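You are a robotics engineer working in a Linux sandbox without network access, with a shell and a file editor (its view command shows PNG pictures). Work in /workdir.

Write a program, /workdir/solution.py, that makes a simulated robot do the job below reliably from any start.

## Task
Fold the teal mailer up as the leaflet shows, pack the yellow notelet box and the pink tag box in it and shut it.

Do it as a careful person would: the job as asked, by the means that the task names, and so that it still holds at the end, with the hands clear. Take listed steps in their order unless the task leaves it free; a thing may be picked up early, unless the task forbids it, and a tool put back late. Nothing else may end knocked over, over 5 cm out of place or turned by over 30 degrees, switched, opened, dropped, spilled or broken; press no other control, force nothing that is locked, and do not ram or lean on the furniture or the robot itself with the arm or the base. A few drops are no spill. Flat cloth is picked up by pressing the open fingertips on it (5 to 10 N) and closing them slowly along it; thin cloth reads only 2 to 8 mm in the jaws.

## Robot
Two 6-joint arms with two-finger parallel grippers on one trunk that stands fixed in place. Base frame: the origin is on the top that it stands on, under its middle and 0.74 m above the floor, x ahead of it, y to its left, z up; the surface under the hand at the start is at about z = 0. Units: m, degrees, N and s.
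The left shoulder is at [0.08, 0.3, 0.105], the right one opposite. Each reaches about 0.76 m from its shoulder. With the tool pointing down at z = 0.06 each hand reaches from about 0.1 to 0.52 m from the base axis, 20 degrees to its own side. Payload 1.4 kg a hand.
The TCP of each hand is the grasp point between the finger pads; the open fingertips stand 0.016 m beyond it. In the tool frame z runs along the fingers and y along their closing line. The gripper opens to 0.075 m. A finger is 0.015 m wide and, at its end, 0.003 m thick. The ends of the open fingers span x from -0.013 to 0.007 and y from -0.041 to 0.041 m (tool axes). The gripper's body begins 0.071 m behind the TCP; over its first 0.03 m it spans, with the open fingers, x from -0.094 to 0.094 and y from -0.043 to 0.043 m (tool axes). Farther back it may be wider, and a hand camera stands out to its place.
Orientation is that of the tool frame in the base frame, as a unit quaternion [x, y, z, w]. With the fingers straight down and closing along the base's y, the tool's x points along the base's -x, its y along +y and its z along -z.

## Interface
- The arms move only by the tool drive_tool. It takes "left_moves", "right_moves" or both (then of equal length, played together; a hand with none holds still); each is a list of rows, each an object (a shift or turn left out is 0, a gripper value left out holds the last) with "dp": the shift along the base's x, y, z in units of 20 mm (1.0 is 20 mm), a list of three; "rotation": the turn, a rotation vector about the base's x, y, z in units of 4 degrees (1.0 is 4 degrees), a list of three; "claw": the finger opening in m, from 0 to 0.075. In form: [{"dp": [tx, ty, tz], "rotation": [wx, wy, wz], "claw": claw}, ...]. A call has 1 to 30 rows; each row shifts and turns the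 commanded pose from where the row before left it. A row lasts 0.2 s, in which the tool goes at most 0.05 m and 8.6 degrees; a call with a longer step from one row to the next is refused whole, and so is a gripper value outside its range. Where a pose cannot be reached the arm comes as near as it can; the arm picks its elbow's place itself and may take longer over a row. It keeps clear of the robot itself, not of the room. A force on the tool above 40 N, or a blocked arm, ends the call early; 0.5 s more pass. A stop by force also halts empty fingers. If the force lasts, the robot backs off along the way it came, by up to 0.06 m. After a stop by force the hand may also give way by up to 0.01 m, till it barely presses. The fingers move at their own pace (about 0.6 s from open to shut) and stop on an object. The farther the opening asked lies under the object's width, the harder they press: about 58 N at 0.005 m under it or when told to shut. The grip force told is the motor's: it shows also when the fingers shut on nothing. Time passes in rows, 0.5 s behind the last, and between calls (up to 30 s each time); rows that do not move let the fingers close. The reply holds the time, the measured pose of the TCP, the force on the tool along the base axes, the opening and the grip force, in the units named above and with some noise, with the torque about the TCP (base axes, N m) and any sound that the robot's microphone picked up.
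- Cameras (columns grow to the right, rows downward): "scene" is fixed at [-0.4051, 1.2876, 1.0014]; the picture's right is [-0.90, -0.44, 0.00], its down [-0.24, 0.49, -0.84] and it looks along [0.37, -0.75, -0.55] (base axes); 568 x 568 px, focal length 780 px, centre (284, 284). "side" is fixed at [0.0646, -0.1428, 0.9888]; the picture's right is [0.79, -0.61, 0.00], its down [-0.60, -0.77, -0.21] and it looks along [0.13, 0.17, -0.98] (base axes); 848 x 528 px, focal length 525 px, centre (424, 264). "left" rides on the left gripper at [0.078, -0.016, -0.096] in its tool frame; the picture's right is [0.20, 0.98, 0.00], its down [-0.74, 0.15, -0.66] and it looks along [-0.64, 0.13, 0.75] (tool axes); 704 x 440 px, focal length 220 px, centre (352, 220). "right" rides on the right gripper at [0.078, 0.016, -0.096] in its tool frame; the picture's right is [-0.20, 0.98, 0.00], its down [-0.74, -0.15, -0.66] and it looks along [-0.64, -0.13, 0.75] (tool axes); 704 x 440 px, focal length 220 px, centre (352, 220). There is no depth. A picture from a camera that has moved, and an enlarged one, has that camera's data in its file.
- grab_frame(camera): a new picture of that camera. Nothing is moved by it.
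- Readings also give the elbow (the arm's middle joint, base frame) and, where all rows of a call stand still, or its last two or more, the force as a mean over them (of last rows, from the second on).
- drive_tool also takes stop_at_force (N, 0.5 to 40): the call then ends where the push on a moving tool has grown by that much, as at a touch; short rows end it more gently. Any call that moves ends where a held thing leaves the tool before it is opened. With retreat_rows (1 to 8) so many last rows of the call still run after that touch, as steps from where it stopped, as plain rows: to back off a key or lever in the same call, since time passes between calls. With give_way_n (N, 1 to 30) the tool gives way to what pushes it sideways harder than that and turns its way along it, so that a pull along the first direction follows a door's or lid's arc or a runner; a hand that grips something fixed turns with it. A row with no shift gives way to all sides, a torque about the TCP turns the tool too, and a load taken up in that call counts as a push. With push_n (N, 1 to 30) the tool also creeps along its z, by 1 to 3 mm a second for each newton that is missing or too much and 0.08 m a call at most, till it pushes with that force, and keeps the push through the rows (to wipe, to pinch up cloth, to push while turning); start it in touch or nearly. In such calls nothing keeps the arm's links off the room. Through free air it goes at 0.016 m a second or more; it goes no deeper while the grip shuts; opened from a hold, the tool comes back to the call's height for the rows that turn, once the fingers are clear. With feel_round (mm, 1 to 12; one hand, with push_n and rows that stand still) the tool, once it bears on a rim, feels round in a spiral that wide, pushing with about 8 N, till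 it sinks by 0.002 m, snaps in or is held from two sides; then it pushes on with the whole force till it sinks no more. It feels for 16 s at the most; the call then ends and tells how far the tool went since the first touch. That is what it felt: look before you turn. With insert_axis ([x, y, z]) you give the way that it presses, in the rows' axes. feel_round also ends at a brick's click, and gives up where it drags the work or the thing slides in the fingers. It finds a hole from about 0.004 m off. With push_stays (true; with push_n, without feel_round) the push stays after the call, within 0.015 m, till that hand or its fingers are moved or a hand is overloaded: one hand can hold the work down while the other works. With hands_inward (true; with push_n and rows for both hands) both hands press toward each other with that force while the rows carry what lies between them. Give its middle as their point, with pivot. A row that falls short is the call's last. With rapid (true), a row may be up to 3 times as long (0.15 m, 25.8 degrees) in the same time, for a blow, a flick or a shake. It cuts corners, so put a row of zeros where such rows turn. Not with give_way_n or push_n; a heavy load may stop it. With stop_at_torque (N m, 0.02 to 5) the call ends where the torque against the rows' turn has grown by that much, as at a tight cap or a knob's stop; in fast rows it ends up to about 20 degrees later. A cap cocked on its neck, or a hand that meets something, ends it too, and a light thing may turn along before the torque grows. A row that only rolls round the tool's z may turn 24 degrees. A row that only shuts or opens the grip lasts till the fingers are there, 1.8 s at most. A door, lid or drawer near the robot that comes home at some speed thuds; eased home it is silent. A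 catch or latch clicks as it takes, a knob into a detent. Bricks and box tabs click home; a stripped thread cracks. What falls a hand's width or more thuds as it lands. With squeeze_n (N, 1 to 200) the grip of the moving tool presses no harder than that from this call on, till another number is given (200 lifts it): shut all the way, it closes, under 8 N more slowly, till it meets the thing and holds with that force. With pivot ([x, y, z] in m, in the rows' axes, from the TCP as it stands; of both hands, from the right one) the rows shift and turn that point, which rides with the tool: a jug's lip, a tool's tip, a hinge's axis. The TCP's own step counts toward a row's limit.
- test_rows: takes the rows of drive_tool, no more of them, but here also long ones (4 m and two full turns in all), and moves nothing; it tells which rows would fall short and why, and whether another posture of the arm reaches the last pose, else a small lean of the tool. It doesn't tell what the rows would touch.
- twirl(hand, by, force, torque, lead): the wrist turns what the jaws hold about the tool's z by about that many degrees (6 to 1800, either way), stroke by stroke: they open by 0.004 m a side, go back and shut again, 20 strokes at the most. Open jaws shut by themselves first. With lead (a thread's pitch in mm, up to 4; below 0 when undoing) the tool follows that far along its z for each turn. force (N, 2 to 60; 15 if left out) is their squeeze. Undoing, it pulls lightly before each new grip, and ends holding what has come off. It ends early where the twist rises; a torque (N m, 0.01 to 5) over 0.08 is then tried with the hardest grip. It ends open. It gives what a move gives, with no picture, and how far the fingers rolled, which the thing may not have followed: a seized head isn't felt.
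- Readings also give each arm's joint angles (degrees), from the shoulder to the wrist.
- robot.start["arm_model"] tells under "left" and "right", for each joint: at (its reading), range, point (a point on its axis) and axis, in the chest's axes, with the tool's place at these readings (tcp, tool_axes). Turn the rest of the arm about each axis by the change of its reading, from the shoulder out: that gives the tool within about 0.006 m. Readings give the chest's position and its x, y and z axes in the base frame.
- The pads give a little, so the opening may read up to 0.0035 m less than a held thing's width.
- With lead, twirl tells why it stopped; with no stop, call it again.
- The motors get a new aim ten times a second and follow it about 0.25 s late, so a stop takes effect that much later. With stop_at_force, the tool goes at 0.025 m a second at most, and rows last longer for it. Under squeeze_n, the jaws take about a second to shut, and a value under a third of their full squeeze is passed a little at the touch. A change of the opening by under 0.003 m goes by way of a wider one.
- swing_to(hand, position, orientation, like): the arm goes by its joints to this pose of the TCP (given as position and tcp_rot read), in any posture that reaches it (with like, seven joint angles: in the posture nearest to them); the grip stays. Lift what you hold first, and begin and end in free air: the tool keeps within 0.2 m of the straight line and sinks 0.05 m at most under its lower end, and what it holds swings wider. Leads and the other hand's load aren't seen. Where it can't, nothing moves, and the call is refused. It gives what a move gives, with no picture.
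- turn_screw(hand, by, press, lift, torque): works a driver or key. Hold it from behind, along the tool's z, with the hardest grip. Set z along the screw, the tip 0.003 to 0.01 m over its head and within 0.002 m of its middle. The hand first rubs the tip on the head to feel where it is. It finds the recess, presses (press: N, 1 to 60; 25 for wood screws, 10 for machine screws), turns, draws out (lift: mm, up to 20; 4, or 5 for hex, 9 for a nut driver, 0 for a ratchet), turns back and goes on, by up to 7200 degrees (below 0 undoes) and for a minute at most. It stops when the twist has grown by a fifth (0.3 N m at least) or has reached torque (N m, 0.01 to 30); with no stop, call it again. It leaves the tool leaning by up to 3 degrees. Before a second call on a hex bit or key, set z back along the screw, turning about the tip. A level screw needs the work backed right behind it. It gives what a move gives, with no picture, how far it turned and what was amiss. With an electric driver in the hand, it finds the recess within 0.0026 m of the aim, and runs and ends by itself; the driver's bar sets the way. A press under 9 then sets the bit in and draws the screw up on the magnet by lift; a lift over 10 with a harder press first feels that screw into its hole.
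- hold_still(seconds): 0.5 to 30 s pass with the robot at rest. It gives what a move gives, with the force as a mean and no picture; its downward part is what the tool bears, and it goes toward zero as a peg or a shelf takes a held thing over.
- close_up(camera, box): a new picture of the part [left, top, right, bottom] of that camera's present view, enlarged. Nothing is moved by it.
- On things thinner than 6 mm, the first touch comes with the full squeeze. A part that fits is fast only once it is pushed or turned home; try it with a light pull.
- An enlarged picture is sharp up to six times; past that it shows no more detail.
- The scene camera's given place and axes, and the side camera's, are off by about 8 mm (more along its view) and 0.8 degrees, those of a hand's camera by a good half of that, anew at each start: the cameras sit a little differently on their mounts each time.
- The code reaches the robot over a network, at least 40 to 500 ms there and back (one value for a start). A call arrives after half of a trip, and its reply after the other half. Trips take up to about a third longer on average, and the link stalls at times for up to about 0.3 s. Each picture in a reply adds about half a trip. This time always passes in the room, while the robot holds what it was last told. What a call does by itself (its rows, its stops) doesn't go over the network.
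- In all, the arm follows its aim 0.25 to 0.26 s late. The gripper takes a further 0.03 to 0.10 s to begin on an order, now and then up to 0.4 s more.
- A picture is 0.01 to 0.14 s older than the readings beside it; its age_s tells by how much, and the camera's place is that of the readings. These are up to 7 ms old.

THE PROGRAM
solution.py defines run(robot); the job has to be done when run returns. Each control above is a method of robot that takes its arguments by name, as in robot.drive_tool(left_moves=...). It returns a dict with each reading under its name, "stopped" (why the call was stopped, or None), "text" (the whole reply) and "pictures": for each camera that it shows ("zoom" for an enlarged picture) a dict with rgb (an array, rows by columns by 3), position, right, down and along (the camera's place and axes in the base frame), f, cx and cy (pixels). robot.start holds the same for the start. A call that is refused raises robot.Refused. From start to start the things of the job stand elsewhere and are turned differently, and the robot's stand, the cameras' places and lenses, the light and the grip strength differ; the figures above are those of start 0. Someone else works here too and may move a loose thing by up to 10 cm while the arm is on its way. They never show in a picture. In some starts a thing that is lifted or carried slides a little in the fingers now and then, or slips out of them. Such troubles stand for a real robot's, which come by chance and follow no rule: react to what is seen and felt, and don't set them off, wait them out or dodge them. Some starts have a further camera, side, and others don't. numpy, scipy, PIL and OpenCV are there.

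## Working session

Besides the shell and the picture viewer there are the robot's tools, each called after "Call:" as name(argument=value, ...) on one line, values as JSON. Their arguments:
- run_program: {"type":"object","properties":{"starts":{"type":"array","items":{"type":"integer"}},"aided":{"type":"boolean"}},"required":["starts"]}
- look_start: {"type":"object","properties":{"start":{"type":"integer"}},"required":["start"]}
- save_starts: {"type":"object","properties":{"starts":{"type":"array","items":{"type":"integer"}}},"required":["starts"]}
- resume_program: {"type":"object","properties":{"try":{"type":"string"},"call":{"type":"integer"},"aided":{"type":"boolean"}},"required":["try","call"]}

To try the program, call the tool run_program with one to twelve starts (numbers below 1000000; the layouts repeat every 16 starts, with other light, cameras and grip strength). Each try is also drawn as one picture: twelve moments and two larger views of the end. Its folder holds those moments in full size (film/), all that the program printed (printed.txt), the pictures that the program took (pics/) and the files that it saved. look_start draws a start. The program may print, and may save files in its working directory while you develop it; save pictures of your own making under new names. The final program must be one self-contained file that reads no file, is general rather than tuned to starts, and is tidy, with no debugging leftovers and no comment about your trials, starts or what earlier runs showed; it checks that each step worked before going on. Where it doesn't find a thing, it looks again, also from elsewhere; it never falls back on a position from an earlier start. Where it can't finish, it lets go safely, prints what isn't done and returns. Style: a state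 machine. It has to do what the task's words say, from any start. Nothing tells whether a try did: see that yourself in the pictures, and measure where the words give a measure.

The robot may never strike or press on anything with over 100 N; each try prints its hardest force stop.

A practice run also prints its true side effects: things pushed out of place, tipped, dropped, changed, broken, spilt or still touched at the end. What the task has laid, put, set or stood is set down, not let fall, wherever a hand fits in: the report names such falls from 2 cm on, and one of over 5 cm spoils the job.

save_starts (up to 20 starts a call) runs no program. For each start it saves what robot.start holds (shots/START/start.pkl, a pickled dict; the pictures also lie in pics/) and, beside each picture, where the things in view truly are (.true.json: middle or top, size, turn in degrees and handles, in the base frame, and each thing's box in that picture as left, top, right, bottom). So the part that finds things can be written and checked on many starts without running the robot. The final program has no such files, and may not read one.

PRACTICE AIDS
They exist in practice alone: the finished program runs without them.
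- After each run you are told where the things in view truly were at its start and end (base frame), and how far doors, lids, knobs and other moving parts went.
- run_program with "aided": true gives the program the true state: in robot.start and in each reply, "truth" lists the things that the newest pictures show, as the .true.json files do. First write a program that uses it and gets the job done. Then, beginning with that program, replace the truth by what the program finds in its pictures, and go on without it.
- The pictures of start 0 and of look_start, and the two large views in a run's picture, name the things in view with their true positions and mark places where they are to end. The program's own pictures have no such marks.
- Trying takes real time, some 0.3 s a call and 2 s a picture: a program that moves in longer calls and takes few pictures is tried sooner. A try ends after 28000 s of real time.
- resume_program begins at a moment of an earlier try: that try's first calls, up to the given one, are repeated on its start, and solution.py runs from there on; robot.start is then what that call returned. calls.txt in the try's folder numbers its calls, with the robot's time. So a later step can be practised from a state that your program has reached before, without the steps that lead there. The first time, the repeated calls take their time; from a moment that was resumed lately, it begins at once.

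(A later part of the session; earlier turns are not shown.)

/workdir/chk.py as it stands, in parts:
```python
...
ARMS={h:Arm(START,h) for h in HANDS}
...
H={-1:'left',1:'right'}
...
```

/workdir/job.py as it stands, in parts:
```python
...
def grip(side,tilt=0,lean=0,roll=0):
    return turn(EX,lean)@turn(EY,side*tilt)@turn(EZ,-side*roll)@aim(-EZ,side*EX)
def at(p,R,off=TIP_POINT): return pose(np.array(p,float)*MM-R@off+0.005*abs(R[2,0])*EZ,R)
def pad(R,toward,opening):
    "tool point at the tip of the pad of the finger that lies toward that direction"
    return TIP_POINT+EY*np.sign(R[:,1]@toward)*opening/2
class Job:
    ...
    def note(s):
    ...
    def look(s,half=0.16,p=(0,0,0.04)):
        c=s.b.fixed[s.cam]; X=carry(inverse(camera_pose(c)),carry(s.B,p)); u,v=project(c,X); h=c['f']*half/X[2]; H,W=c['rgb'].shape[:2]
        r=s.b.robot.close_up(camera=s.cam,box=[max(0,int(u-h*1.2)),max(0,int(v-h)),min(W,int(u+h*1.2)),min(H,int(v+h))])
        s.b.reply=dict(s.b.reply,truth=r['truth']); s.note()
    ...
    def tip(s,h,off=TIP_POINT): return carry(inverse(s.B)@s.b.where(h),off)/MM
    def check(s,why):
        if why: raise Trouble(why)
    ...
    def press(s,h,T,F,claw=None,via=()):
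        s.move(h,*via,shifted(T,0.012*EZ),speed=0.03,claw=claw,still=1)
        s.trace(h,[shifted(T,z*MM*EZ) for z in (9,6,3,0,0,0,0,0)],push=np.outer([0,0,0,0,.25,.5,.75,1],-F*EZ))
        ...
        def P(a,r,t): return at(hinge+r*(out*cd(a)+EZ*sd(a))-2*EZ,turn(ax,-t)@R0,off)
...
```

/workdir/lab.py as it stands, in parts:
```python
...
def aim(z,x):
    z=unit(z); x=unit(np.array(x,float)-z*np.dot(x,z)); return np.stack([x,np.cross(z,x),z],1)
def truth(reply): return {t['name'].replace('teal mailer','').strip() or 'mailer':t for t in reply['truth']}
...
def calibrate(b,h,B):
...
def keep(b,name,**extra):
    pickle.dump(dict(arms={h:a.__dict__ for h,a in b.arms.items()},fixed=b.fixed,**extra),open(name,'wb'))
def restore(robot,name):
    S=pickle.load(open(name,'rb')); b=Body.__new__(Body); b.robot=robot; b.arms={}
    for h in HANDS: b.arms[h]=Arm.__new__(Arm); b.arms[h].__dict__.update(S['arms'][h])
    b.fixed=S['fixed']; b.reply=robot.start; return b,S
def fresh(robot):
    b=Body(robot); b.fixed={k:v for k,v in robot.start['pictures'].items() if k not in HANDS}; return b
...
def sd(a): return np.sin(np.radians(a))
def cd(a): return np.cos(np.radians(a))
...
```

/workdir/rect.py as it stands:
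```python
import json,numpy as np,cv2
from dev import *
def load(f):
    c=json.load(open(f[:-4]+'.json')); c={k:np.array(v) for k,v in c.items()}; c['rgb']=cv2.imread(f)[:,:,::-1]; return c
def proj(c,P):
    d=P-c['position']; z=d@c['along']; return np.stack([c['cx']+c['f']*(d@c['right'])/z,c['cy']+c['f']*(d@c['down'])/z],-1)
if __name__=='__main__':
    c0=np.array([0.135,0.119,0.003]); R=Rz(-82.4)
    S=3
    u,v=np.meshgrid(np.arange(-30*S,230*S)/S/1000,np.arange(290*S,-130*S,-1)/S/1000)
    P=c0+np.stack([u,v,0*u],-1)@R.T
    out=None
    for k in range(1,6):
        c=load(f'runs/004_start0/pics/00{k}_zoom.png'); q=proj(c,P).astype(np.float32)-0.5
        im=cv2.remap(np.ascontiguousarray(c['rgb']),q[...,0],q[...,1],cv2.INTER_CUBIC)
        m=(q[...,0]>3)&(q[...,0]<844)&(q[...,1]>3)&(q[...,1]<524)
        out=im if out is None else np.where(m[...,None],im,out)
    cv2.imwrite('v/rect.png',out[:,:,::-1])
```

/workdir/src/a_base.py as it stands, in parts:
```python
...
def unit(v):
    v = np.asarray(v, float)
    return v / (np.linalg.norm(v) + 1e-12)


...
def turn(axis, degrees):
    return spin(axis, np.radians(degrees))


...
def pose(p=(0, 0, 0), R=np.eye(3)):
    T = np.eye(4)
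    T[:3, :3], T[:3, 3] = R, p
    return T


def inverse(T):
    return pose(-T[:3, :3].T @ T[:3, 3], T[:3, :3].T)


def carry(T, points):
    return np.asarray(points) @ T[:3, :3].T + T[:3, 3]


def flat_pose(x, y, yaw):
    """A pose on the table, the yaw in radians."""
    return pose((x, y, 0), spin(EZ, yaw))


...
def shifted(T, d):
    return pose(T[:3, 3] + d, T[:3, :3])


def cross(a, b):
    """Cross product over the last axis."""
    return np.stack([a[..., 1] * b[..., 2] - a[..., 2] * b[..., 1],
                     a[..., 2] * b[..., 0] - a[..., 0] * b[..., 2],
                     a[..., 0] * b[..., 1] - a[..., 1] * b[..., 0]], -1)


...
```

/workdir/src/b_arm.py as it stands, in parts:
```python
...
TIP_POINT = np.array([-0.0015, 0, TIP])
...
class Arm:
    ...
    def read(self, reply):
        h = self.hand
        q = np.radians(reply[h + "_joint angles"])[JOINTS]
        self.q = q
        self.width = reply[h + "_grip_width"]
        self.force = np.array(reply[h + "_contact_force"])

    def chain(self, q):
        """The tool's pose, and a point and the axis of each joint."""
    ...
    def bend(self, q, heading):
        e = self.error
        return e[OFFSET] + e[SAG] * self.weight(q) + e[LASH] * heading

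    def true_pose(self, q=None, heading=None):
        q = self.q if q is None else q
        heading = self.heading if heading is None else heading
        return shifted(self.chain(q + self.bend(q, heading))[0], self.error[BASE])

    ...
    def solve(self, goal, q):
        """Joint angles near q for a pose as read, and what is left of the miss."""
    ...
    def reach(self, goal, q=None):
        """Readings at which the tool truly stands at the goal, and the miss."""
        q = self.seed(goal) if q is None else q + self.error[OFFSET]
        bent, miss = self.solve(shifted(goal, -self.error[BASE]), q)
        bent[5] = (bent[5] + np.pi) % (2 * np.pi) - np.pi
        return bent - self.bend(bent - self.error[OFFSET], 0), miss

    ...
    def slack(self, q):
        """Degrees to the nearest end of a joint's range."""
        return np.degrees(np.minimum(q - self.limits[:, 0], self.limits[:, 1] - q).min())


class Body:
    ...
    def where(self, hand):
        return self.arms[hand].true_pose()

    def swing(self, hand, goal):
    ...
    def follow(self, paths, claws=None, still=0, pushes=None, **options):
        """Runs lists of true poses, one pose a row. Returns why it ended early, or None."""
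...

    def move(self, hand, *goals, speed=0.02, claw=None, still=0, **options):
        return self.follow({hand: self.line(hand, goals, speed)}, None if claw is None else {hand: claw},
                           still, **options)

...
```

```bash
cd /workdir; cat lab.py job.py chk.py solution.py
```

```text
import sys,pickle,glob,json,os
for f in ('a_base','b_arm','c_mailer'): exec(compile(open(f'/workdir/src/{f}.py').read(),f,'exec'))
np.set_printoptions(suppress=True,linewidth=200,precision=1)
import vis
DOWN=np.diag([-1.,1,-1])
def aim(z,x):
    z=unit(z); x=unit(np.array(x,float)-z*np.dot(x,z)); return np.stack([x,np.cross(z,x),z],1)
def truth(reply): return {t['name'].replace('teal mailer','').strip() or 'mailer':t for t in reply['truth']}
def mailer_truth(reply):
    m=truth(reply)['mailer']; return flat_pose(*m['centre'][:2],np.radians(m['yaw']))
def angles(reply): return {k:v['now'] for k,v in truth(reply).items() if 'now' in v and abs(v['now'])>0.5}
def zoom(b,cam,P,half):
    c=b.fixed[cam]; X=carry(inverse(camera_pose(c)),P); u,v=project(c,X); h=c['f']*half/X[2]; H,W=c['rgb'].shape[:2]
    return b.robot.close_up(camera=cam,box=[max(0,int(u-h*1.2)),max(0,int(v-h)),min(W,int(u+h*1.2)),min(H,int(v+h))])['pictures']['zoom']
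def views(b,h,B):
    arm=b.arms[h]; out=[]
    c=carry(B,(0,0.03,0)); d=unit((c-arm.foot)*[1,1,0]); s=np.cross(EZ,d)
    for fw,sd,z,tilt,lean,roll in [(-.02,0,.13,10,0,0),(0,.04,.07,20,-15,70),(0,-.04,.07,20,15,-70),(.03,0,.05,8,0,20),(0,0,.06,50,0,85),(-.04,0,.06,15,25,0),(0,0,.06,50,0,-85),(0.02,0,.09,15,-25,-20)]:
        R=turn(s,-tilt)@turn(d,lean)@turn(EZ,roll)@aim(-EZ,-d)
        out.append(pose(c+fw*d+sd*s+z*EZ,R))
    return out
def calibrate(b,h,B):
    from scipy.optimize import least_squares
    arm=b.arms[h]; D=[]
    for k,V in enumerate(views(b,h,B)):
        if k==0: b.swing(h,V)
        else:
            why=b.move(h,V,speed=0.03,claw=0.0,still=1)
            if why: print(why); b.swing(h,b.where(h))
        c=b.picture(h); q,_=arm.solve(camera_pose(c)@inverse(arm.mount),arm.q)
        M,n,m,sd=vis.fit(c,inverse(arm.true_pose(q)@arm.true_mount())@B)
        if n<40: print('poor',k,n); continue
        D.append((q,arm.heading.copy(),B@inverse(M)@inverse(arm.mount)))
        def res(x):
            arm.error=ERROR_MEAN+x*ERROR_SPREAD
            return np.r_[np.concatenate([gap(arm.true_pose(q,s)@arm.true_mount()@inverse(arm.mount),T)/([0.0007]*3+[0.004]*3) for q,s,T in D]),x]
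        o=least_squares(res,(arm.error-ERROR_MEAN)/ERROR_SPREAD); r=res(o.x)
    print(h,'cal rms mm',r[:-27].reshape(-1,6)[:,:3].std()*0.7,'off',np.degrees(arm.error[OFFSET]),arm.error[BASE]*1000,arm.error[MOUNT][:3]*1000)
    return D
def keep(b,name,**extra):
    pickle.dump(dict(arms={h:a.__dict__ for h,a in b.arms.items()},fixed=b.fixed,**extra),open(name,'wb'))
def restore(robot,name):
    S=pickle.load(open(name,'rb')); b=Body.__new__(Body); b.robot=robot; b.arms={}
    for h in HANDS: b.arms[h]=Arm.__new__(Arm); b.arms[h].__dict__.update(S['arms'][h])
    b.fixed=S['fixed']; b.reply=robot.start; return b,S
def fresh(robot):
    b=Body(robot); b.fixed={k:v for k,v in robot.start['pictures'].items() if k not in HANDS}; return b
TIPP=np.array([-0.0015,0,TIP])
def tip(B,p,z,x,off=TIPP):
    R=aim(z,x); return B@pose(np.array(p)*MM-R@off,R)
def rel(b,h,B,off=TIPP): return carry(inverse(B)@b.where(h),off)*1000
def sd(a): return np.sin(np.radians(a))
def cd(a): return np.cos(np.radians(a))
def say(b,B,t,h='left'):
    T=truth(b.reply); print(t,rel(b,h,B),B[:3,:3].T@b.arms[h].force,angles(b.reply),(T['mailer']['centre'][:2],T['mailer']['yaw']) if 'mailer' in T else '')
def press(b,h,B,T,F,height=0.012):
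    b.move(h,shifted(T,height*EZ),speed=0.03,still=1)
    path=b.line(h,[T],0.003); n=len(path)
    b.follow({h:path+[T]*4},pushes={h:np.outer([0]*n+[.25,.5,.75,1],-F*EZ)},still=1)
from lab import *
HAND_AT={-1:'left',1:'right'}
def grip(side,tilt=0,lean=0,roll=0):
    return turn(EX,lean)@turn(EY,side*tilt)@turn(EZ,-side*roll)@aim(-EZ,side*EX)
def at(p,R,off=TIP_POINT): return pose(np.array(p,float)*MM-R@off+0.005*abs(R[2,0])*EZ,R)
def pad(R,toward,opening):
    "tool point at the tip of the pad of the finger that lies toward that direction"
    return TIP_POINT+EY*np.sign(R[:,1]@toward)*opening/2
class Job:
    def __init__(s,b): s.b=b; s.B=None; s.folds={}; s.cam='side'
    def note(s):
        T=truth(s.b.reply)
        for k,v in T.items():
            if 'now' in v: s.folds[k]=v['now']
        if 'mailer' in T:
            m=T['mailer']; B=flat_pose(*m['centre'][:2],np.radians(m['yaw']))
            P=[(PANELS[k].pivot[:2],T[k]['pivot'][:2]) for k in ('front wall','back wall','left outer wall','right outer wall') if k in T]+[((0,0),m['centre'][:2])]
            if len(P)>2 and m['tilt']<2:
                a,c=np.array(P).transpose(1,0,2); a0=a-a.mean(0); c0=c-c.mean(0)
                y=np.arctan2((a0[:,0]*c0[:,1]-a0[:,1]*c0[:,0]).sum(),(a0*c0).sum()); y0=np.radians(m['yaw']); y=y0+np.clip((y-y0+np.pi)%(2*np.pi)-np.pi,-.009,.009)
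                B=flat_pose(*m['centre'][:2],y)
            s.Bt=B; s.tilt=m['tilt']
    def look(s,half=0.16,p=(0,0,0.04)):
        c=s.b.fixed[s.cam]; X=carry(inverse(camera_pose(c)),carry(s.B,p)); u,v=project(c,X); h=c['f']*half/X[2]; H,W=c['rgb'].shape[:2]
        r=s.b.robot.close_up(camera=s.cam,box=[max(0,int(u-h*1.2)),max(0,int(v-h)),min(W,int(u+h*1.2)),min(H,int(v+h))])
        s.b.reply=dict(s.b.reply,truth=r['truth']); s.note()
    def sync(s): s.note(); s.B=s.Bt
    def say(s,t,h=None,keys=None):
        s.note(); d=inverse(s.B)@s.Bt
        f={''.join(w[0] for w in k.split())+('t' if k.endswith('top') else ''):round(v) for k,v in s.folds.items() if abs(v)>1.5 and (keys is None or any(x in k for x in keys))}
        print(t,' '.join(f'{k}{v}' for k,v in f.items()),f'B {d[0,3]*1000:.0f},{d[1,3]*1000:.0f},{np.degrees(yaw_of(d)):.0f}'+(f' tilt{s.tilt}' if s.tilt else ''),*((np.round(s.tip(h)).astype(int),np.round(s.B[:3,:3].T@s.b.arms[h].force).astype(int)) if h else ()))
    def tip(s,h,off=TIP_POINT): return carry(inverse(s.B)@s.b.where(h),off)/MM
    def check(s,why):
        if why: raise Trouble(why)
    def move(s,h,*goals,speed=0.02,claw=None,still=0,push=None,start=None):
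        path=s.b.line(h,[s.B@g for g in goals],speed,8,None if start is None else s.B@start)
        s.check(s.b.follow({h:path},None if claw is None else {h:claw},still,None if push is None else {h:s.B[:3,:3]@push}))
    def trace(s,h,poses,claw=None,still=0,push=None):
        s.check(s.b.follow({h:[s.B@g for g in poses]},None if claw is None else {h:claw},still,None if push is None else {h:np.array(push)@s.B[:3,:3].T}))
    def press(s,h,T,F,claw=None,via=()):
        s.move(h,*via,shifted(T,0.012*EZ),speed=0.03,claw=claw,still=1)
        s.trace(h,[shifted(T,z*MM*EZ) for z in (9,6,3,0,0,0,0,0)],push=np.outer([0,0,0,0,.25,.5,.75,1],-F*EZ))
    def off(s,h,*then,rise=0.03):
        T=inverse(s.B)@s.b.where(h); s.trace(h,[T,T]+s.b.line(h,[shifted(T,rise*EZ),*then],0.03,8,T))
    def standby(s,side): return at((side*215,-30,130),grip(side,10))
    def lift(s,h,hinge,out,radius,R0,opening,top=26,N=7,tries=4):
        """lift flap by friction of the pad; hinge point mm, outward dir"""
        ax=np.cross(out,EZ); off=pad(R0,out,opening) if opening else TIP_POINT
        def P(a,r,t): return at(hinge+r*(out*cd(a)+EZ*sd(a))-2*EZ,turn(ax,-t)@R0,off)
        t0=-7 if opening else -5
        for k in range(tries):
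            T=P(0,radius+8,t0)
            s.press(h,T,3,claw=opening,via=[shifted(T,0.035*EZ)]); z0=s.tip(h,off)
            s.trace(h,[P(0,radius+d,t0) for d in (6,4,2,0,0,0)],push=[-out*N*f-2*EZ for f in (.3,.5,.7,.9,1,1)],still=1)
            p=s.tip(h,off); r=(p-hinge)@out; o=f'seat z{z0[2]:.1f} r{r:.1f}'
            if abs(r-radius)>6: print(o,'bad'); s.move(h,P(25,radius,t0)); continue
            A=[a for a in (0,0,0,1,2,3,4,5,6,8,10,12,14,17,20,23,26,30,34) if a<=top]
            s.trace(h,[P(a,r,t0+0.4*a) for a in A],push=[N*(-out*cd(a)-EZ*sd(a)*0.5)+EZ for a in A])
            p=s.tip(h,off)-hinge; r2=np.hypot(p@out,p[2]); s.say(o+f' r2 {r2:.1f} z {p[2]:.0f}',keys=['wall'])
            if r2>r-8: return P,r
            s.move(h,P(40,radius+15,t0))
        raise Trouble('lift')
"""offline clearance check of tool poses (mailer frame) against the articulated mailer"""
from lab import *
def cloud(opening):
    P=[];G=[]
    for h in np.r_[0:20:3,20:88:5]:
        x0=np.interp(h,[0,46,61,72,87],[-8,-46,-64,-96,-96]); t=np.interp(h,[0,28,68,87],[2.3,7,23,23])
        for x in np.linspace(x0,5,int((5-x0)/6)+2):
            for s in (-1,1):
                for y in (0,t): P.append((x,s*(opening/2+y),16-h)); G.append('tip' if h<12 else 'finger')
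    for x in np.linspace(-98,6,12):
        for y in np.linspace(-42,42,9):
            for z in (-71,-91): P.append((x,y,z)); G.append('body')
    for a in np.arange(0,6.28,0.4):
        for z in np.arange(-91,-200,-12): P.append((-44+30*np.cos(a),30*np.sin(a),z)); G.append('motor')
    for s in (-1,1):
      for d in np.array(np.meshgrid(*[[-13,13]]*3)).reshape(3,-1).T: P.append(np.array([83,s*17,-105])+d); G.append('cam')
      for t in np.linspace(0,1,8): P.append(np.array([83,s*17,-105])*t+(1-t)*np.array([-16,0,-115])); G.append('cam')
    return np.array(P,float)*MM,np.array(G)
def poly_dist(X,C):
    a=C;b=np.roll(C,-1,0);d=b-a
    t=np.clip(((X[:,None,:2]-a)*d).sum(2)/((d*d).sum(1)+1e-12),0,1); e=np.linalg.norm(X[:,None,:2]-a-t[...,None]*d,axis=2).min(1)
    y=X[:,None,1]; c=((a[:,1]>y)!=(b[:,1]>y))&(X[:,None,0]<a[:,0]+(y-a[:,1])*d[:,0]/(d[:,1]+1e-15)); inside=c.sum(1)%2==1
    return np.hypot(np.where(inside,0,e),X[:,2]-0.0015)-0.0015
def clear(T,opening,folds,show=8):
    P,G=cloud(opening); X=carry(T,P); out={}
    for n,M in panel_poses(folds).items():
        d=poly_dist(carry(inverse(M),X),PANELS[n].corners); d[G=='tip']=1
        k=d.argmin()
        if d[k]*1000<show: out[n+'/'+G[k]]=round(d[k]*1000)
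    z=np.where(G=='tip',1,X[:,2]); z[G=='finger']+=0.01; k=z.argmin()
    if z[k]*1000<show+10: out['table/'+G[k]]=round(z[k]*1000)
    return out
def between(T1,o1,T2,o2):
    from scipy.spatial import cKDTree
    return round(cKDTree(carry(T1,cloud(o1)[0])).query(carry(T2,cloud(o2)[0]))[0].min()*1000)
START=pickle.load(open('/workdir/shots/6/start.pkl','rb'))
ARMS={h:Arm(START,h) for h in HANDS}
def ik(h,T,B=flat_pose(0.215,0,-np.pi/2)):
    a=ARMS[h]; q,m=a.reach(B@T); s=np.degrees(np.minimum(q-a.limits[:,0],a.limits[:,1]-q)); return 'MISS' if m>1e-3 else f'slack {s.min():.0f} j{s.argmin()}'
def grip(side,tilt=0,lean=0,roll=0):
    return turn(EX,lean)@turn(EY,side*tilt)@turn(EZ,-side*roll)@aim(-EZ,side*EX)
def at(p,R,off=TIPP): return pose(np.array(p)*MM-R@off,R)
H={-1:'left',1:'right'}
def rep(name,s,p,R,opening,folds,B=flat_pose(0.215,0,-np.pi/2),off=TIPP):
    T=at(p,R,off); print(name,np.round(p),ik(H[s],T,B),clear(T,opening,folds)); return T
import sys; sys.path.insert(0,'/workdir')
from job import *
def run(robot):
    b,S=restore(robot,'/workdir/runs/006_start6/state.pkl'); j=Job(b); j.B=flat_pose(0.148,0.029,np.radians(-101.8))
    j.move('left',j.standby(-1),speed=0.04)
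    j.press('right',at((-45,10,2),grip(1,35,-15)),15,claw=0,via=[at((-45,10,50),grip(1,35,-15))]); j.look(); j.say('held','right')
    R0=grip(-1,22); u0=-66; hinge=np.array([u0,-56.5,0]); op=0.04
    P,r=j.lift('left',hinge,-EY,58,R0,op)
    j.look(0.1,(-0.05,-0.06,0.03))
    A=[(30,r,5,6),(35,r,8,5),(40,r,11,4),(46,r,14,3),(52,r-2,15,2),(60,r-6,14,2),(68,r-12,12,2),(76,r-18,8,2),(83,r-22,4,2),(88,r-24,0,2)]
    j.trace('left',[P(a,rr,t) for a,rr,t,f in A],push=[EY*f for a,rr,t,f in A],still=1); j.say('raised','left')
    T=at((u0,-56.5,30),R0)
    ops=np.linspace(op,0,6)[1:]
    j.trace('left',[at((u0,-58,30),R0,pad(R0,-EY,o)) for o in ops[:-1]]+[T]*3,claw=ops); j.say(f"grasped {b.arms['left'].width}",'left')
    j.off('right',j.standby(1)); j.look(); j.sync()
    G=inverse(j.B)@b.where('left'); G=pose(G[:3,3],R0)
    def drag(to):
        path=[X@G for X in b.line('left',[to],0.008,4,j.B)]; j.check(b.follow({'left':path},still=1)); j.B=to; j.say('dragged','left')
    drag(flat_pose(0.15,0,-np.pi/2)); j.sync()
    j.press('right',at((45,96,2),grip(1,40,-8)),15,via=[at((45,96,50),grip(1,40,-8))])
    pv=PANELS['back wall'].pivot
    def tilted(a):
        Rf=turn(EX,-a); M=pose(pv-Rf@pv,Rf); f=carry(M,PANELS['front wall'].pivot); Rt=turn(EX,-0.45*a)
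        return pose(f,Rt)@shifted(G,-PANELS['front wall'].pivot)
    j.trace('left',[tilted(a) for a in np.arange(0,46,3)]); j.say('tilt45','left')
    j.trace('left',[tilted(a) for a in np.arange(48,88,4)],still=1); j.say('tilt85','left'); j.look()
    j.trace('left',[tilted(a) for a in np.r_[np.arange(80,0,-5),0]],still=1); j.say('down','left')
    j.off('right',at((120,70,40),grip(1,45,0)),j.standby(1),rise=0.012); j.say('off'); j.look(); j.sync()
    G=inverse(j.B)@b.where('left'); G=pose(G[:3,3],R0)
    drag(flat_pose(0.215,0,-np.pi/2))
    j.trace('left',[G]*3,claw=0.07); j.off('left',j.standby(-1),rise=0.06); j.look(); j.say('free')
    keep(b,'state.pkl')
```

```bash
cd /workdir; python - <<'E'
s=open('src/b_arm.py').read()
s=s.replace('''    def move(self, hand, *goals,''','''    def arc(self, hand, start, goal, speed=0.035, swivel=7.0):
        """Poses along the way on which the joints turn evenly."""
        arm = self.arms[hand]
        first, last = arm.reach(start)[0], arm.reach(goal)[0]
        rough = [arm.true_pose(first + (last - first) * s, 0) for s in np.linspace(0, 1, 7)]
        steps = np.array([gap(a, b) for a, b in zip(rough, rough[1:])])
        n = int(6 * max(np.linalg.norm(steps[:, :3], axis=1).max() / speed,
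                        np.degrees(np.linalg.norm(steps[:, 3:], axis=1).max()) / swivel)) + 1
        return [arm.true_pose(first + (last - first) * (k + 1) / n, 0) for k in range(n)]

    def move(self, hand, *goals,''')
open('src/b_arm.py','w').write(s)
s=open('job.py').read()
s=s.replace('''    def trace(s,''','''    def go(s,h,*goals,claw=None):
        path=[]; here=s.b.where(h)
        for g in goals: path+=s.b.arc(h,here,s.B@g); here=s.B@g
        s.check(s.b.follow({h:path},None if claw is None else {h:claw}))
    def trace(s,''')
s=s.replace("s.move(h,*via,shifted(T,0.012*EZ),speed=0.03,claw=claw,still=1)","if via: s.go(h,*via,claw=claw)\n        s.move(h,shifted(T,0.012*EZ),speed=0.03,claw=claw,still=1)")
s=s.replace("at((side*215,-30,130),grip(side,10))","at((side*170,10,150),grip(side,10))")
open('job.py','w').write(s)
E
cat > solution.py <<'E'
import sys; sys.path.insert(0,'/workdir')
from job import *
def run(robot):
    b,S=restore(robot,'/workdir/runs/006_start6/state.pkl'); arm=b.arms['left']
    # map own-body limit with test_rows
    def ok(T):
        g=gap(arm.command,T); 
        r=robot.test_rows(left_moves=[{'dp':(g[:3]/0.02).tolist(),'rotation':(np.degrees(g[3:])/4).tolist()}])
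        return r
    d=unit([1,-1,0]); s=np.cross(EZ,d)
    first=True
    for roll in (0,90,-90):
      for tilt in (0,15,30,45,60):
        o=f'roll {roll} tilt {tilt}:'
        for z in (0.0,0.06,0.12,0.2):
            R=turn(s,-tilt)@turn(EZ,roll)@aim(-EZ,-d)
            b.swing('left',pose(arm.foot+0.33*d+(z+0.06)*EZ,R)) if z==0 else None
            lo,hi=0.04,0.36
            for k in range(6):
                m=(lo+hi)/2; T=pose(arm.foot+m*d+z*EZ-R@TIP_POINT,R); r=ok(T)
                if first: print(r['text']); first=False
                bad='short' in r['text'] or 'would meet' in r['text']
                if bad: lo=m; why=r['text']
                else: hi=m
            q,_=arm.solve(pose(arm.foot+hi*d+z*EZ-R@TIP_POINT,R),arm.q); P=arm.chain(q)[1]
            o+=f' | z{z} r{hi*1000:.0f} w{np.linalg.norm((P[3]-arm.foot)[:2])*1000:.0f},{P[3][2]*1000:.0f} sl{arm.slack(q):.0f}'+('B' if 'body' in why else 'J')
        print(o)
    print(why)
E
```

```text
(no output)
```

Call:
resume_program(try="runs/006_start6", call=36, aided=true)

```text
start 6: the program ran to its end; ended at 169 s after 375 calls; force stops 0; side effects: none; picture: runs/019_start6/film.png
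truly, at the start (base frame, m): teal mailer middle [0.148, 0.029, 0.002], turned -102.0 degrees; yellow notelet box middle [0.258, 0.342, 0.009], turned -118.0 degrees; teal mailer inside top [0.152, 0.028, 0.003], turned -102.0 degrees; pink tag box middle [0.237, -0.314, 0.009], turned 84.0 degrees; teal mailer left lid wing middle [0.335, 0.09, 0.002], turned to 0.0 degrees (shut 90.0, open 0.0); teal mailer right lid wing middle [0.295, -0.102, 0.002], turned to 0.0 degrees (shut 90.0, open 0.0); teal mailer left back ear middle [0.253, 0.119, 0.002], turned to 0.0 degrees (shut 90.0, open 0.0); teal mailer left inner wall middle [0.185, 0.206, 0.002], turned to 0.0 degrees (shut 90.0, open 0.0); teal mailer left wall top middle [0.179, 0.175, 0.002], turned to 0.0 degrees (shut 90.0, open 0.0); teal mailer left outer wall middle [0.172, 0.144, 0.002], turned to -0.0 degrees (shut 90.0, open 0.0); teal mailer tuck flap middle [0.393, -0.022, 0.002], turned to -0.0 degrees (shut 90.0, open 0.0); teal mailer right back ear middle [0.208, -0.096, 0.002], turned to 0.0 degrees (shut 90.0, open 0.0); mailer leaflet middle [0.556, 0.011, 0.133], turned -80.0 degrees; teal mailer lid middle [0.314, -0.006, 0.002], turned to -0.0 degrees (shut 90.0, open 0.0); teal mailer right inner wall middle [0.111, -0.149, 0.002], turned to 0.0 degrees (shut 90.0, open 0.0); teal mailer back wall middle [0.232, 0.011, 0.002], turned to -0.0 degrees (shut 90.0, open 0.0)
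truly, at the end (base frame, m): teal mailer middle [0.148, 0.029, 0.002], turned -102.0 degrees; yellow notelet box middle [0.258, 0.342, 0.009], turned -118.0 degrees; teal mailer inside top [0.152, 0.028, 0.003], turned -102.0 degrees; pink tag box middle [0.237, -0.314, 0.009], turned 84.0 degrees; teal mailer left lid wing middle [0.335, 0.09, 0.002], turned to 0.0 degrees (shut 90.0, open 0.0); teal mailer left back ear middle [0.253, 0.119, 0.002], turned to 0.0 degrees (shut 90.0, open 0.0); teal mailer lid middle [0.314, -0.006, 0.002], turned to -0.0 degrees (shut 90.0, open 0.0); teal mailer back wall middle [0.232, 0.011, 0.002], turned to -0.0 degrees (shut 90.0, open 0.0); teal mailer tuck flap middle [0.393, -0.022, 0.002], turned to -0.0 degrees (shut 90.0, open 0.0); teal mailer left outer wall middle [0.172, 0.144, 0.002], turned to -0.0 degrees (shut 90.0, open 0.0); teal mailer left wall top middle [0.179, 0.175, 0.002], turned to 0.0 degrees (shut 90.0, open 0.0); teal mailer right lid wing middle [0.295, -0.102, 0.002], turned to 0.0 degrees (shut 90.0, open 0.0); teal mailer left inner wall middle [0.185, 0.206, 0.002], turned to 0.0 degrees (shut 90.0, open 0.0); teal mailer right back ear middle [0.208, -0.096, 0.002], turned to 0.0 degrees (shut 90.0, open 0.0); teal mailer left front ear middle [0.088, 0.153, 0.002], turned to -0.0 degrees (shut 90.0, open 0.0); teal mailer right outer wall middle [0.124, -0.086, 0.002], turned to -0.0 degrees (shut 90.0, open 0.0)
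truly, parts that move: teal mailer left lid wing turns from 90 (shut) to 0 (open) degrees: 0 at the start, 0 to 0 on the way, 0 at the end; teal mailer right lid wing turns from 90 (shut) to 0 (open) degrees: 0 at the start, 0 to 0 on the way, 0 at the end; teal mailer left back ear turns from 90 (shut) to 0 (open) degrees: 0 at the start, 0 to 0 on the way, 0 at the end; teal mailer left inner wall turns from 90 (shut) to 0 (open) degrees: 0 at the start, 0 to 0 on the way, 0 at the end; teal mailer left wall top turns from 90 (shut) to 0 (open) degrees: 0 at the start, 0 to 0 on the way, 0 at the end; teal mailer left outer wall turns from 90 (shut) to 0 (open) degrees: -0 at the start, -0 to -0 on the way, -0 at the end; teal mailer tuck flap turns from 90 (shut) to 0 (open) degrees: -0 at the start, -0 to -0 on the way, -0 at the end; teal mailer right back ear turns from 90 (shut) to 0 (open) degrees: 0 at the start, 0 to 0 on the way, 0 at the end
every row is in reach
roll 0 tilt 0: | z0.0 r165 w208,256 sl37B | z0.06 r130 w173,316 sl20B | z0.12 r75 w118,376 sl-0J | z0.2 r360 w398,452 sl-24J
roll 0 tilt 15: | z0.0 r205 w180,259 sl32B | z0.06 r175 w150,319 sl31B | z0.12 r80 w55,379 sl4B | z0.2 r150 w125,459 sl-1J
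roll 0 tilt 30: | z0.0 r230 w139,243 sl22B | z0.06 r220 w129,303 sl33B | z0.12 r155 w64,363 sl23B | z0.2 r95 w4,443 sl-0J
roll 0 tilt 45: | z0.0 r250 w99,211 sl11B | z0.06 r235 w84,271 sl22B | z0.12 r220 w69,331 sl34B | z0.2 r80 w71,411 sl4B
roll 0 tilt 60: | z0.0 r275 w74,165 sl-1J | z0.06 r250 w49,225 sl9B | z0.12 r240 w39,285 sl22B | z0.2 r175 w26,365 sl21B
roll 90 tilt 0: | z0.0 r110 w118,256 sl22B | z0.06 r85 w95,316 sl8B | z0.12 r110 w118,376 sl-0J | z0.2 r360 w363,456 sl-15J
roll 90 tilt 15: | z0.0 r130 w76,248 sl16B | z0.06 r120 w68,308 sl17B | z0.12 r90 w47,369 sl-0J | z0.2 r170 w112,448 sl-1J
roll 90 tilt 30: | z0.0 r160 w48,224 sl9B | z0.06 r150 w41,285 sl22B | z0.12 r105 w32,351 sl-1J | z0.2 r130 w31,427 sl-2J
roll 90 tilt 45: | z0.0 r220 w51,184 sl-0B | z0.06 r165 w16,251 sl14B | z0.12 r130 w41,323 sl-4J | z0.2 r145 w21,399 sl-1J
roll 90 tilt 60: | z0.0 r315 w99,129 sl-0J | z0.06 r235 w26,192 sl1B | z0.12 r155 w51,285 sl-2J | z0.2 r160 w36,365 sl-8J
roll -90 tilt 0: | z0.0 r110 w118,256 sl22B | z0.06 r85 w95,316 sl8B | z0.12 r105 w113,376 sl-1J | z0.2 r360 w362,456 sl-15J
roll -90 tilt 15: | z0.0 r130 w76,248 sl16B | z0.06 r110 w60,308 sl15B | z0.12 r90 w46,369 sl-0J | z0.2 r170 w112,448 sl-1J
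roll -90 tilt 30: | z0.0 r165 w52,224 sl9B | z0.06 r135 w33,286 sl21B | z0.12 r105 w32,351 sl-1J | z0.2 r135 w33,426 sl-0J
roll -90 tilt 45: | z0.0 r225 w55,184 sl0B | z0.06 r155 w16,255 sl15B | z0.12 r135 w33,322 sl1B | z0.2 r145 w21,399 sl-1J
roll -90 tilt 60: | z0.0 r315 w99,129 sl-0J | z0.06 r240 w30,191 sl0B | z0.12 r160 w36,285 sl5B | z0.2 r160 w36,365 sl-8J
left hand would fall short: row 1 (row 1: joint 4 at its end (1 is at the shoulder); short by 0.008 m and 0.0 degrees; no clear posture reaches the last pose from here; it does with the tool turned by [11.0, 11.0, 0.0] degrees about the base axes)
```

```bash
cd /workdir
python - <<'E'
from chk import *
a=ARMS['left']; T=at((-60,0,0),grip(-1,0)); B=flat_pose(0.215,0,-np.pi/2); q,m=a.reach(B@T); T,P,A=a.chain(q)
print(np.degrees(q)); print(P*1000); print(carry(inverse(T),P)*1000); print(np.degrees(a.limits))
E
sed -n 1,60p top.py; cat m.py
```

```text
[ 61.3  15.7 111.9  52.2  90.  -28.7]
[[ 60.  300.2  64. ]
 [ 69.6 282.6 104.9]
 [103.9 220.  359.1]
 [214.8  17.8 257.1]
 [233.9 -17.1 183.2]
 [215.   17.4 147.8]]
[[ 239.  -155.2  -48.5]
 [ 221.3 -145.5  -89.3]
 [ 157.9 -110.7 -343.2]
 [ -44.    -0.1 -240.4]
 [ -78.7   19.  -166.3]
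 [ -44.    -0.1 -131. ]]
[[-148.  173.]
 [ -88.  118.]
 [   2.  175.]
 [ -88.   88.]
 [   2.  178.]
 [-118.  118.]]
import json,numpy as np,cv2,sys
from rect import load,proj
from vis import OUT
S=0.34
def one(s):
    x,y=np.meshgrid(np.arange(800,-300,-1/S)/1000,np.arange(700,-700,-1/S)/1000,indexing='ij')
    P=np.stack([x,y,0*x],-1); out=None
    for cam in ('scene','side'):
        c=load(f'shots/{s}/pics/000_{cam}.png'); q=proj(c,P).astype(np.float32)-0.5
        im=cv2.remap(np.ascontiguousarray(c['rgb']),q[...,0],q[...,1],cv2.INTER_LINEAR); H,W=c['rgb'].shape[:2]
        m=(q[...,0]>1)&(q[...,0]<W-2)&(q[...,1]>1)&(q[...,1]<H-2)
        out=im if out is None else np.where(m[...,None],im,out)
    out=np.ascontiguousarray(out[:,:,::-1])
    px=lambda p:np.stack([(700-p[...,1]*1000)*S,(800-p[...,0]*1000)*S],-1).astype(np.int32)
    T={}
    for cam in ('scene','side','left','right'):
        for t in json.load(open(f'shots/{s}/pics/000_{cam}.true.json'))['things']: T[t['name']]=t
    def poly(t,pts,col):
        a=np.radians(t['yaw']); R=np.array([[np.cos(a),-np.sin(a)],[np.sin(a),np.cos(a)]]); cv2.polylines(out,[px(pts@R.T+t['centre'][:2])],True,col,1,cv2.LINE_AA)
    poly(T['teal mailer'],OUT,(255,255,0))
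    for n in ('yellow notelet box','pink tag box','mailer leaflet'):
        if n in T: poly(T[n],np.array([[1,1],[1,-1],[-1,-1],[-1,1]])*T[n]['size'][:2]/2,(0,0,255))
    for p in ((0,0),(.06,.3),(.06,-.3)): cv2.circle(out,tuple(px(np.array(p)).tolist()),int(50*S),(0,255,0),1)
    cv2.putText(out,str(s),(5,20),0,0.7,(0,255,255),2); return out
a=int(sys.argv[1]); ims=[one(s) for s in range(a,a+8)]+[]
ims.append(ims[0]*0)
cv2.imwrite('v/a.png',np.vstack([np.hstack(ims[k:k+3]) for k in (0,3,6)]))
#!/usr/bin/env python3
# montage: m.py run [pattern] [cols] [width] [first] [last]
import sys,glob
from PIL import Image,ImageDraw
run=glob.glob(f'runs/{sys.argv[1]}*')[0]; pat=sys.argv[2] if len(sys.argv)>2 else 'zoom'
cols=int(sys.argv[3]) if len(sys.argv)>3 else 3; w=int(sys.argv[4]) if len(sys.argv)>4 else 450
fs=sorted(glob.glob(f'{run}/film/*.png')) if pat=='film' else [f for f in sorted(glob.glob(f'{run}/pics/*.png')+glob.glob(f'{run}/*.jpg')) if any(p in f.split('/')[-1] for p in pat.split(',')) and '/000_' not in f]
if len(sys.argv)>5: fs=fs[int(sys.argv[5]):int(sys.argv[6]) if len(sys.argv)>6 else None]
ims=[]
for f in fs:
    im=Image.open(f).convert('RGB')
    if 'zoom' in f and im.width>im.height*1.3: m=(im.width-int(im.height*1.25))//2; im=im.crop((m,0,im.width-m,im.height))
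    im=im.resize((w,int(im.height*w/im.width)),Image.LANCZOS); ImageDraw.Draw(im).text((3,3),f.split('/')[-1],fill=(255,255,0)); ims.append(im)
h=max(i.height for i in ims); W=Image.new('RGB',(w*min(cols,len(ims)),h*((len(ims)-1)//cols+1)))
for k,im in enumerate(ims): W.paste(im,((k%cols)*w,(k//cols)*h))
W.save('v/a.png'); print(len(ims),W.size)
```

View /workdir/start0/pics/000_scene.png

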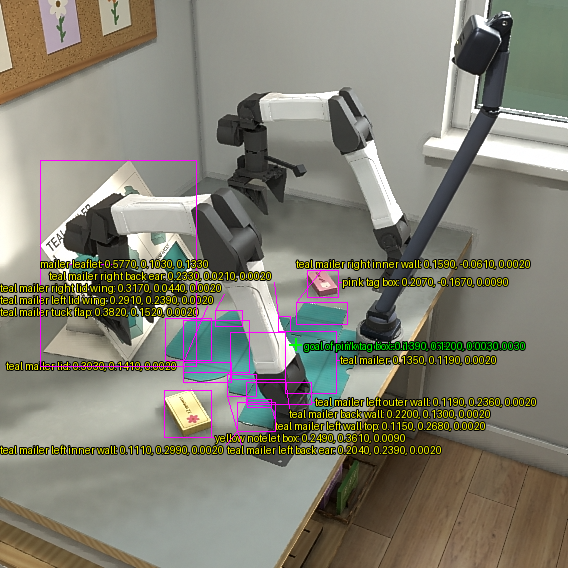

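```bash
cd /workdir; cat > src/d_room.py <<'E'


# ---------------------------------------------------------------- clearance

FINGER_BALLS = np.array([(-1, 1, 12, 5), (-4, 3, -8, 8), (-18, 3, -6, 5), (-4, 7, -32, 9), (-22, 7, -26, 9),
                         (-39, 7, -28, 7), (-6, 11, -57, 12), (-32, 11, -55, 12), (-58, 11, -52, 11),
                         (-85, 11, -63, 11)]) * MM
PALM_BALLS = np.array([(x, y, -81, 13) for x in (-86, -59, -32, -6) for y in (-30, 0, 30)] +
                      [(-44, 0, z, 31) for z in (-115, -145)] + [(5, 0, -114, 10), (42, 0, -110, 14)]) * MM
LINK_RADIUS = 0.036
POST_RADIUS, POST_TOP = 0.026, 0.15


def hull(arm, q, opening, read=False):
    """Balls (x, y, z, radius) that fill the hand, and those that fill the arm."""
    T, P, _ = arm.chain(q if read else q + arm.bend(q, 0))
    if not read:
        T, P = shifted(T, arm.error[BASE]), P + arm.error[BASE]
    finger = FINGER_BALLS + (0, opening / 2, 0, 0)
    hand = np.vstack([finger, finger * (1, -1, 1, 1), PALM_BALLS, np.r_[arm.mount[:3, 3], 0.02]])
    hand[:, :3] = carry(T, hand[:, :3])
    links = [np.linspace(a, b, n) for a, b, n in ((P[1], P[2], 6), (P[2], P[3], 7), (P[3], P[4], 3))]
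    links = np.vstack(links)
    return hand, np.c_[links, np.full(len(links), LINK_RADIUS)]


def ball_gap(a, b):
    return (np.linalg.norm(a[:, None, :3] - b[None, :, :3], axis=2) - a[:, None, 3] - b[None, :, 3]).min()


def column_gap(balls, foot, radius, top):
    """Gap to an upright column with a round head."""
    d = balls[:, :3] - foot
    d[:, 2] = np.maximum(d[:, 2] - (top - radius), 0)
    return (np.linalg.norm(d, axis=1) - radius - balls[:, 3]).min()


def robot_gap(arm, q, opening):
    """The least gap of an arm to the post and to the arms' bases, as read and as it truly stands."""
    gaps = []
    for read in (True, False):
        hand, links = hull(arm, q, opening, read)
        gaps += [column_gap(np.vstack([hand, links]), np.zeros(3), POST_RADIUS, POST_TOP + POST_RADIUS),
                 column_gap(hand, arm.foot, 0.078, 0.165), column_gap(hand, arm.foot * (1, -1, 1), 0.078, 0.165)]
    return min(gaps)
E
sed -i "s/('a_base','b_arm','c_mailer')/('a_base','b_arm','c_mailer','d_room')/" lab.py
cat > d3.py <<'E'
from chk import *
L={0:(.135,.119,-82),1:(.165,.098,-58),2:(.175,.094,-117),3:(.145,-.08,-109),6:(.148,.029,-102),11:(.135,-.13,-110),12:(.152,-.011,-121)}
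for k,(x,y,a) in L.items():
    B=flat_pose(x,y,np.radians(a)); best=[]
    for s in (-1,1):
        for u in range(-100,101,10):
            if abs(u)<20: continue
            for tilt in (0,10,20,30):
                T=B@at((u,-86,0),grip(s,tilt)); arm=ARMS[H[s]]; q,m=arm.reach(T)
                if m<1e-3 and arm.slack(q)>3: best.append((round(robot_gap(arm,q,0.07)*1000),H[s],u,tilt))
    print(k,sorted(best)[::-1][:4])
E
python d3.py
```

```text
0 [(15, 'right', 40, 10), (14, 'right', 30, 20), (12, 'right', 20, 20), (11, 'right', 50, 0)]
1 [(56, 'right', 100, 30), (49, 'right', 90, 30), (47, 'left', 90, 30), (47, 'left', 80, 20)]
2 [(23, 'left', 70, 30), (20, 'left', 20, 0), (18, 'left', 50, 20), (17, 'left', 60, 20)]
3 [(24, 'right', -90, 10), (24, 'left', 60, 30), (23, 'left', 50, 20), (22, 'right', -100, 20)]
6 [(9, 'right', -80, 10), (9, 'left', -20, 30), (9, 'left', -70, 0), (8, 'right', -60, 0)]
11 [(28, 'left', 20, 30), (26, 'left', -20, 0), (26, 'left', -30, 0), (25, 'left', 30, 30)]
12 [(46, 'left', -100, 0), (45, 'left', -50, 30), (43, 'left', -70, 20), (43, 'left', -80, 10)]
```

```bash
cd /workdir; cat > d3.py <<'E'
from chk import *
from job import at,pad
L={0:(.135,.119,-82),1:(.165,.098,-58),2:(.175,.094,-117),3:(.145,-.08,-109),6:(.148,.029,-102),11:(.135,-.13,-110),12:(.152,-.011,-121)}
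for k,(x,y,a) in L.items():
    B=flat_pose(x,y,np.radians(a)); best=[]
    for s in (-1,1):
        for u in range(-100,101,10):
            if abs(u)<20: continue
            for tilt in (0,10,20,30):
              for yaw in (-20,0,20):
                R=turn(EZ,yaw)@grip(s,tilt,6); T=B@at((u,-119,0),R,pad(R,-EY,0.075)); arm=ARMS[H[s]]; q,m=arm.reach(T)
                if m<1e-3 and arm.slack(q)>3: best.append((round(robot_gap(arm,q,0.075)*1000),H[s][0],u,tilt,yaw))
    best=sorted(best)[::-1]
    print(k,best[:2],[b for b in best if b[4]==0][:2],[b for b in best if b[4]==0 and b[3]<=10][:2])
E
python d3.py; python -c "
from chk import *
print(grip(-1,0,6)[:,2])"
```

```text
0 [(30, 'r', -20, 30, 20), (29, 'r', 20, 10, 20)] [(12, 'r', -60, 30, 0), (11, 'r', 40, 10, 0)] [(11, 'r', 40, 10, 0), (7, 'r', 60, 0, 0)]
1 [(69, 'l', 100, 10, -20), (67, 'l', 100, 0, -20)] [(50, 'r', 100, 30, 0), (45, 'l', 90, 30, 0)] [(40, 'l', 70, 10, 0), (40, 'l', 60, 10, 0)]
2 [(48, 'l', 40, 30, -20), (44, 'l', 30, 30, -20)] [(21, 'l', 70, 30, 0), (20, 'l', 80, 30, 0)] [(17, 'l', 40, 10, 0), (17, 'l', 20, 0, 0)]
3 [(35, 'l', 70, 30, -20), (34, 'r', -100, 0, 20)] [(22, 'l', 60, 30, 0), (20, 'r', -90, 10, 0)] [(20, 'r', -90, 10, 0), (18, 'l', 30, 10, 0)]
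6 [(39, 'r', -90, 30, 20), (36, 'r', -80, 30, 20)] [(8, 'l', -20, 30, 0), (8, 'l', -70, 0, 0)] [(8, 'l', -70, 0, 0), (6, 'r', -80, 10, 0)]
11 [(35, 'l', 20, 30, -20), (29, 'r', 30, 10, -20)] [(26, 'l', 20, 30, 0), (23, 'l', 30, 30, 0)] [(23, 'l', -30, 0, 0), (20, 'l', -20, 10, 0)]
12 [(71, 'l', -70, 30, -20), (64, 'l', -80, 30, -20)] [(44, 'l', -50, 30, 0), (41, 'l', -60, 30, 0)] [(39, 'l', -80, 10, 0), (39, 'l', -100, 0, 0)]
[ 0.   0.1 -1. ]
```

```bash
cd /workdir; ls runs/014*; ls runs; grep -n "def \|turn(" runs/014*/solution.py | head -20; cat runs/014*/printed.txt | cut -c1-200 | head -30
```

```text
calls.txt
film
film.png
pics
printed.txt
solution.py
002_start3
003_start1
004_start0
005_start15
005_start9
006_start6
007_start6
008_start6
009_start6
010_start6
011_start6
012_start6
013_start6
014_start6
015_start15
016_start6
017_start6
018_start6
019_start6
3:def run(robot):
14:    def wait(t): b.take(robot.hold_still(seconds=t))
29:    def go(a0,a1,push=1): b.follow({'left':[arc(a,38,T(a)) for a in np.linspace(a0,a1,12)[1:]]},pushes={'left':R@[sd(a1),0,cd(a1)]*push},still=1)
0 down[-135.    -1.6] push[-128.    -1.7] |[-128.1   -0.8] 1.1 |[-128.1   -0.1] 1.6 |[-127.4    5.3] 8.6 |[-126.5    8.9] 13.4 |[-102.3   25.9] 4.8
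-5 down[-134.3   -1.6] push[-129.    -1.6] |[-129.3   -0.3] 6.1 |[-129.1   -0.9] 6.4 |[-127.9    4. ] 11.9 |[-126.2   11.4] 21.0 |[-120.    22.9] 36.6 |[-111.3   32.7] 53.1
up 43.9
quick 123.2 -> 63.1
held 60s 124.7 130.1 -> 77.2
again 126.2 -> 77.2
again 125.4 -> 77.2
again 125.8 -> 77.2
164.3 [-1.6  2.6]
3 172.0 [-2.2  4.5]
8 172.0 [-5.2 10.2]
15 172.0 [-2.9 17.1]
flat -> 100.9
172.0
flat 30s -> 103.7
later 103.6
opened to 85.0 -> 84.8
opened to 73.7 -> 83.8
opened to 58.7 -> 83.8
opened to 33.2 -> 64.8
```

```bash
cd /workdir; sed -n 3,30p runs/014*/solution.py
```

```text
def run(robot):
    b,S=restore(robot,'/workdir/runs/006_start6/state.pkl'); B=flat_pose(0.148,0.029,np.radians(-101.8)); R=B[:3,:3]
    hz=(-sd(35),0,-cd(35))
    b.move('right',tip(B,(55,170,30),hz,(0,-1,0)),speed=0.03)
    press(b,'right',B,tip(B,(55,170,2),hz,(0,-1,0)),15)
    zoom(b,'side',carry(B,(-0.11,0.18,0.02)),0.05)
    W=lambda: angles(b.reply).get('left lid wing',0)
    F=lambda: (R.T@b.arms['left'].force)[::2]
    P=lambda: rel(b,'left',B)[::2]
    L=lambda u,w,t: tip(B,(u,178,w),(sd(t),0,-cd(t)),(0,-1,0))
    arc=lambda a,r,t: L(-77-r*cd(a),r*sd(a)-1,t)
    def wait(t): b.take(robot.hold_still(seconds=t))
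    for t0,N in ((0,7),(-5,7),(4,9),(0,9)):
        b.move('left',L(-140,30,t0),speed=0.03)
        press(b,'left',B,L(-135,-3,t0),3); o=f'{t0} down{P()}'
        b.follow({'left':b.line('left',[L(-127,-2,t0)],0.002)},pushes={'left':R@[N,0,-2]},still=1); p=P(); o+=f' push{p}'
        r=-77-p[0]; ok=abs(r-50)<4
        for A in ([0,0,0,0],[1,2,3,4],[5,6,7,8],[10,12,14,16],[19,22,25,28],[32,36,40,44]):
            if not ok: break
            b.follow({'left':[arc(a,r,t0+a*0.2) for a in A]},pushes={'left':[R@(N*np.array([1,0,0])+1*np.array([sd(a),0,cd(a)])) *cd(a*1.3) for a in A]}); p=P(); o+=f' |{p} {W()}'
            ok=np.hypot(p[0]+77,p[1])>r-6 or W()>25
        print(o)
        if ok: break
    if not ok: return
    b.follow({'left':b.line('left',[L(-100,26,10),L(-80,30,15)],0.003)}); print('up',W())
    T=lambda a: 15
    def go(a0,a1,push=1): b.follow({'left':[arc(a,38,T(a)) for a in np.linspace(a0,a1,12)[1:]]},pushes={'left':R@[sd(a1),0,cd(a1)]*push},still=1)
    go(85,120); o=f'{W()}'; go(120,40,0); print('quick',o,'->',W())
```

```bash
cd /workdir; ls runs/015*; grep -n "keep\|calibrate" runs/015*/solution.py; sed -n 28,42p runs/015*/calls.txt | cut -c1-120; ls shots/15/pics
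```

```text
calls.txt
film
film.png
pics
printed.txt
solution.py
6:    calibrate(b,'right',B@pose((0,-0.06,0))@pose((0,0.06,0)))
28 59.5 s drive_tool
29 61.5 s drive_tool
30 63.5 s drive_tool
31 63.6 s close_up
32 65.1 s drive_tool
33 69.7 s drive_tool
34 69.8 s test_rows
35 74.3 s drive_tool
36 74.5 s test_rows
37 78.9 s drive_tool
38 79.0 s test_rows
39 83.5 s drive_tool
40 83.6 s test_rows
41 88.0 s drive_tool
42 88.1 s test_rows
000_left.json
000_left.png
000_left.true.json
000_right.json
000_right.png
000_right.true.json
000_scene.json
000_scene.png
000_scene.true.json
000_side.json
000_side.png
000_side.true.json
```

```bash
cd /workdir; cat > solution.py <<'E'
import sys; sys.path.insert(0,'/workdir')
from job import *
def run(robot):
    b=fresh(robot); j=Job(b); j.cam='scene'; j.note(); j.B=j.Bt; B=j.B
    for h,s in (('left',1),('right',-1)):
        calibrate(b,h,B); j.go(h,at((s*200,-40,130),grip(s,10)))
    j.look(); keep(b,'state.pkl',B=B); robot.hold_still(seconds=0.5)
    u0=50; hinge=np.array([u0,-56.5,0]); out=-EY; h='left'; op=0.06
    j.press('right',at((u0,10,2),grip(-1,35,-15)),20,claw=0,via=[at((u0,10,50),grip(-1,35,-15))])
    W=lambda: truth(b.reply)['front wall']['now']
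    for t,tilt,yaw in ((4,0,0),(10,0,0),(4,20,0),(10,20,0),(4,0,20),(4,20,20),(4,20,-20),(18,0,0)):
        R=turn(EX,t)@turn(EZ,yaw)@grip(1,tilt); off=pad(R,out,op)
        P=lambda a,r: at(hinge+r*(out*cd(a)+EZ*sd(a))-2*EZ,R,off)
        j.press(h,P(0,66),3,claw=op,via=[shifted(P(0,66),0.03*EZ)]); z0=j.tip(h,off)[2]; N=9
        j.trace(h,[P(0,58+d) for d in (6,4,2,0,0,0)],push=[-out*N*f-2*EZ for f in (.3,.5,.7,.9,1,1)],still=1)
        p=j.tip(h,off); r=(p-hinge)@out; j.look(0.1,(0.05,-0.1,0)); o=f'{t,tilt,yaw} z{z0:.1f} r{r:.1f} w{W()}'
        A=[0,0,1,2,3,4,5,6,8,10,11]
        j.trace(h,[P(a,r) for a in A],push=[N*(-out*cd(a)-EZ*sd(a))+EZ for a in A],still=1)
        p=j.tip(h,off); o+=f' | up z{p[2]-z0:.1f} r{(p-hinge)@out:.1f} w{W()} F{(B[:3,:3].T@b.arms[h].force)[1]:.1f}|'
        for N in (6,4,2,0,-2):
            if W()<3: break
            j.trace(h,[P(11,r)]*3,push=[N*(-out*cd(11)-EZ*sd(11))+EZ],still=1); o+=f' {N}:{W()}'
        j.move(h,P(20,75)); print(o,'rest',W())
E
```

```text
(no output)
```

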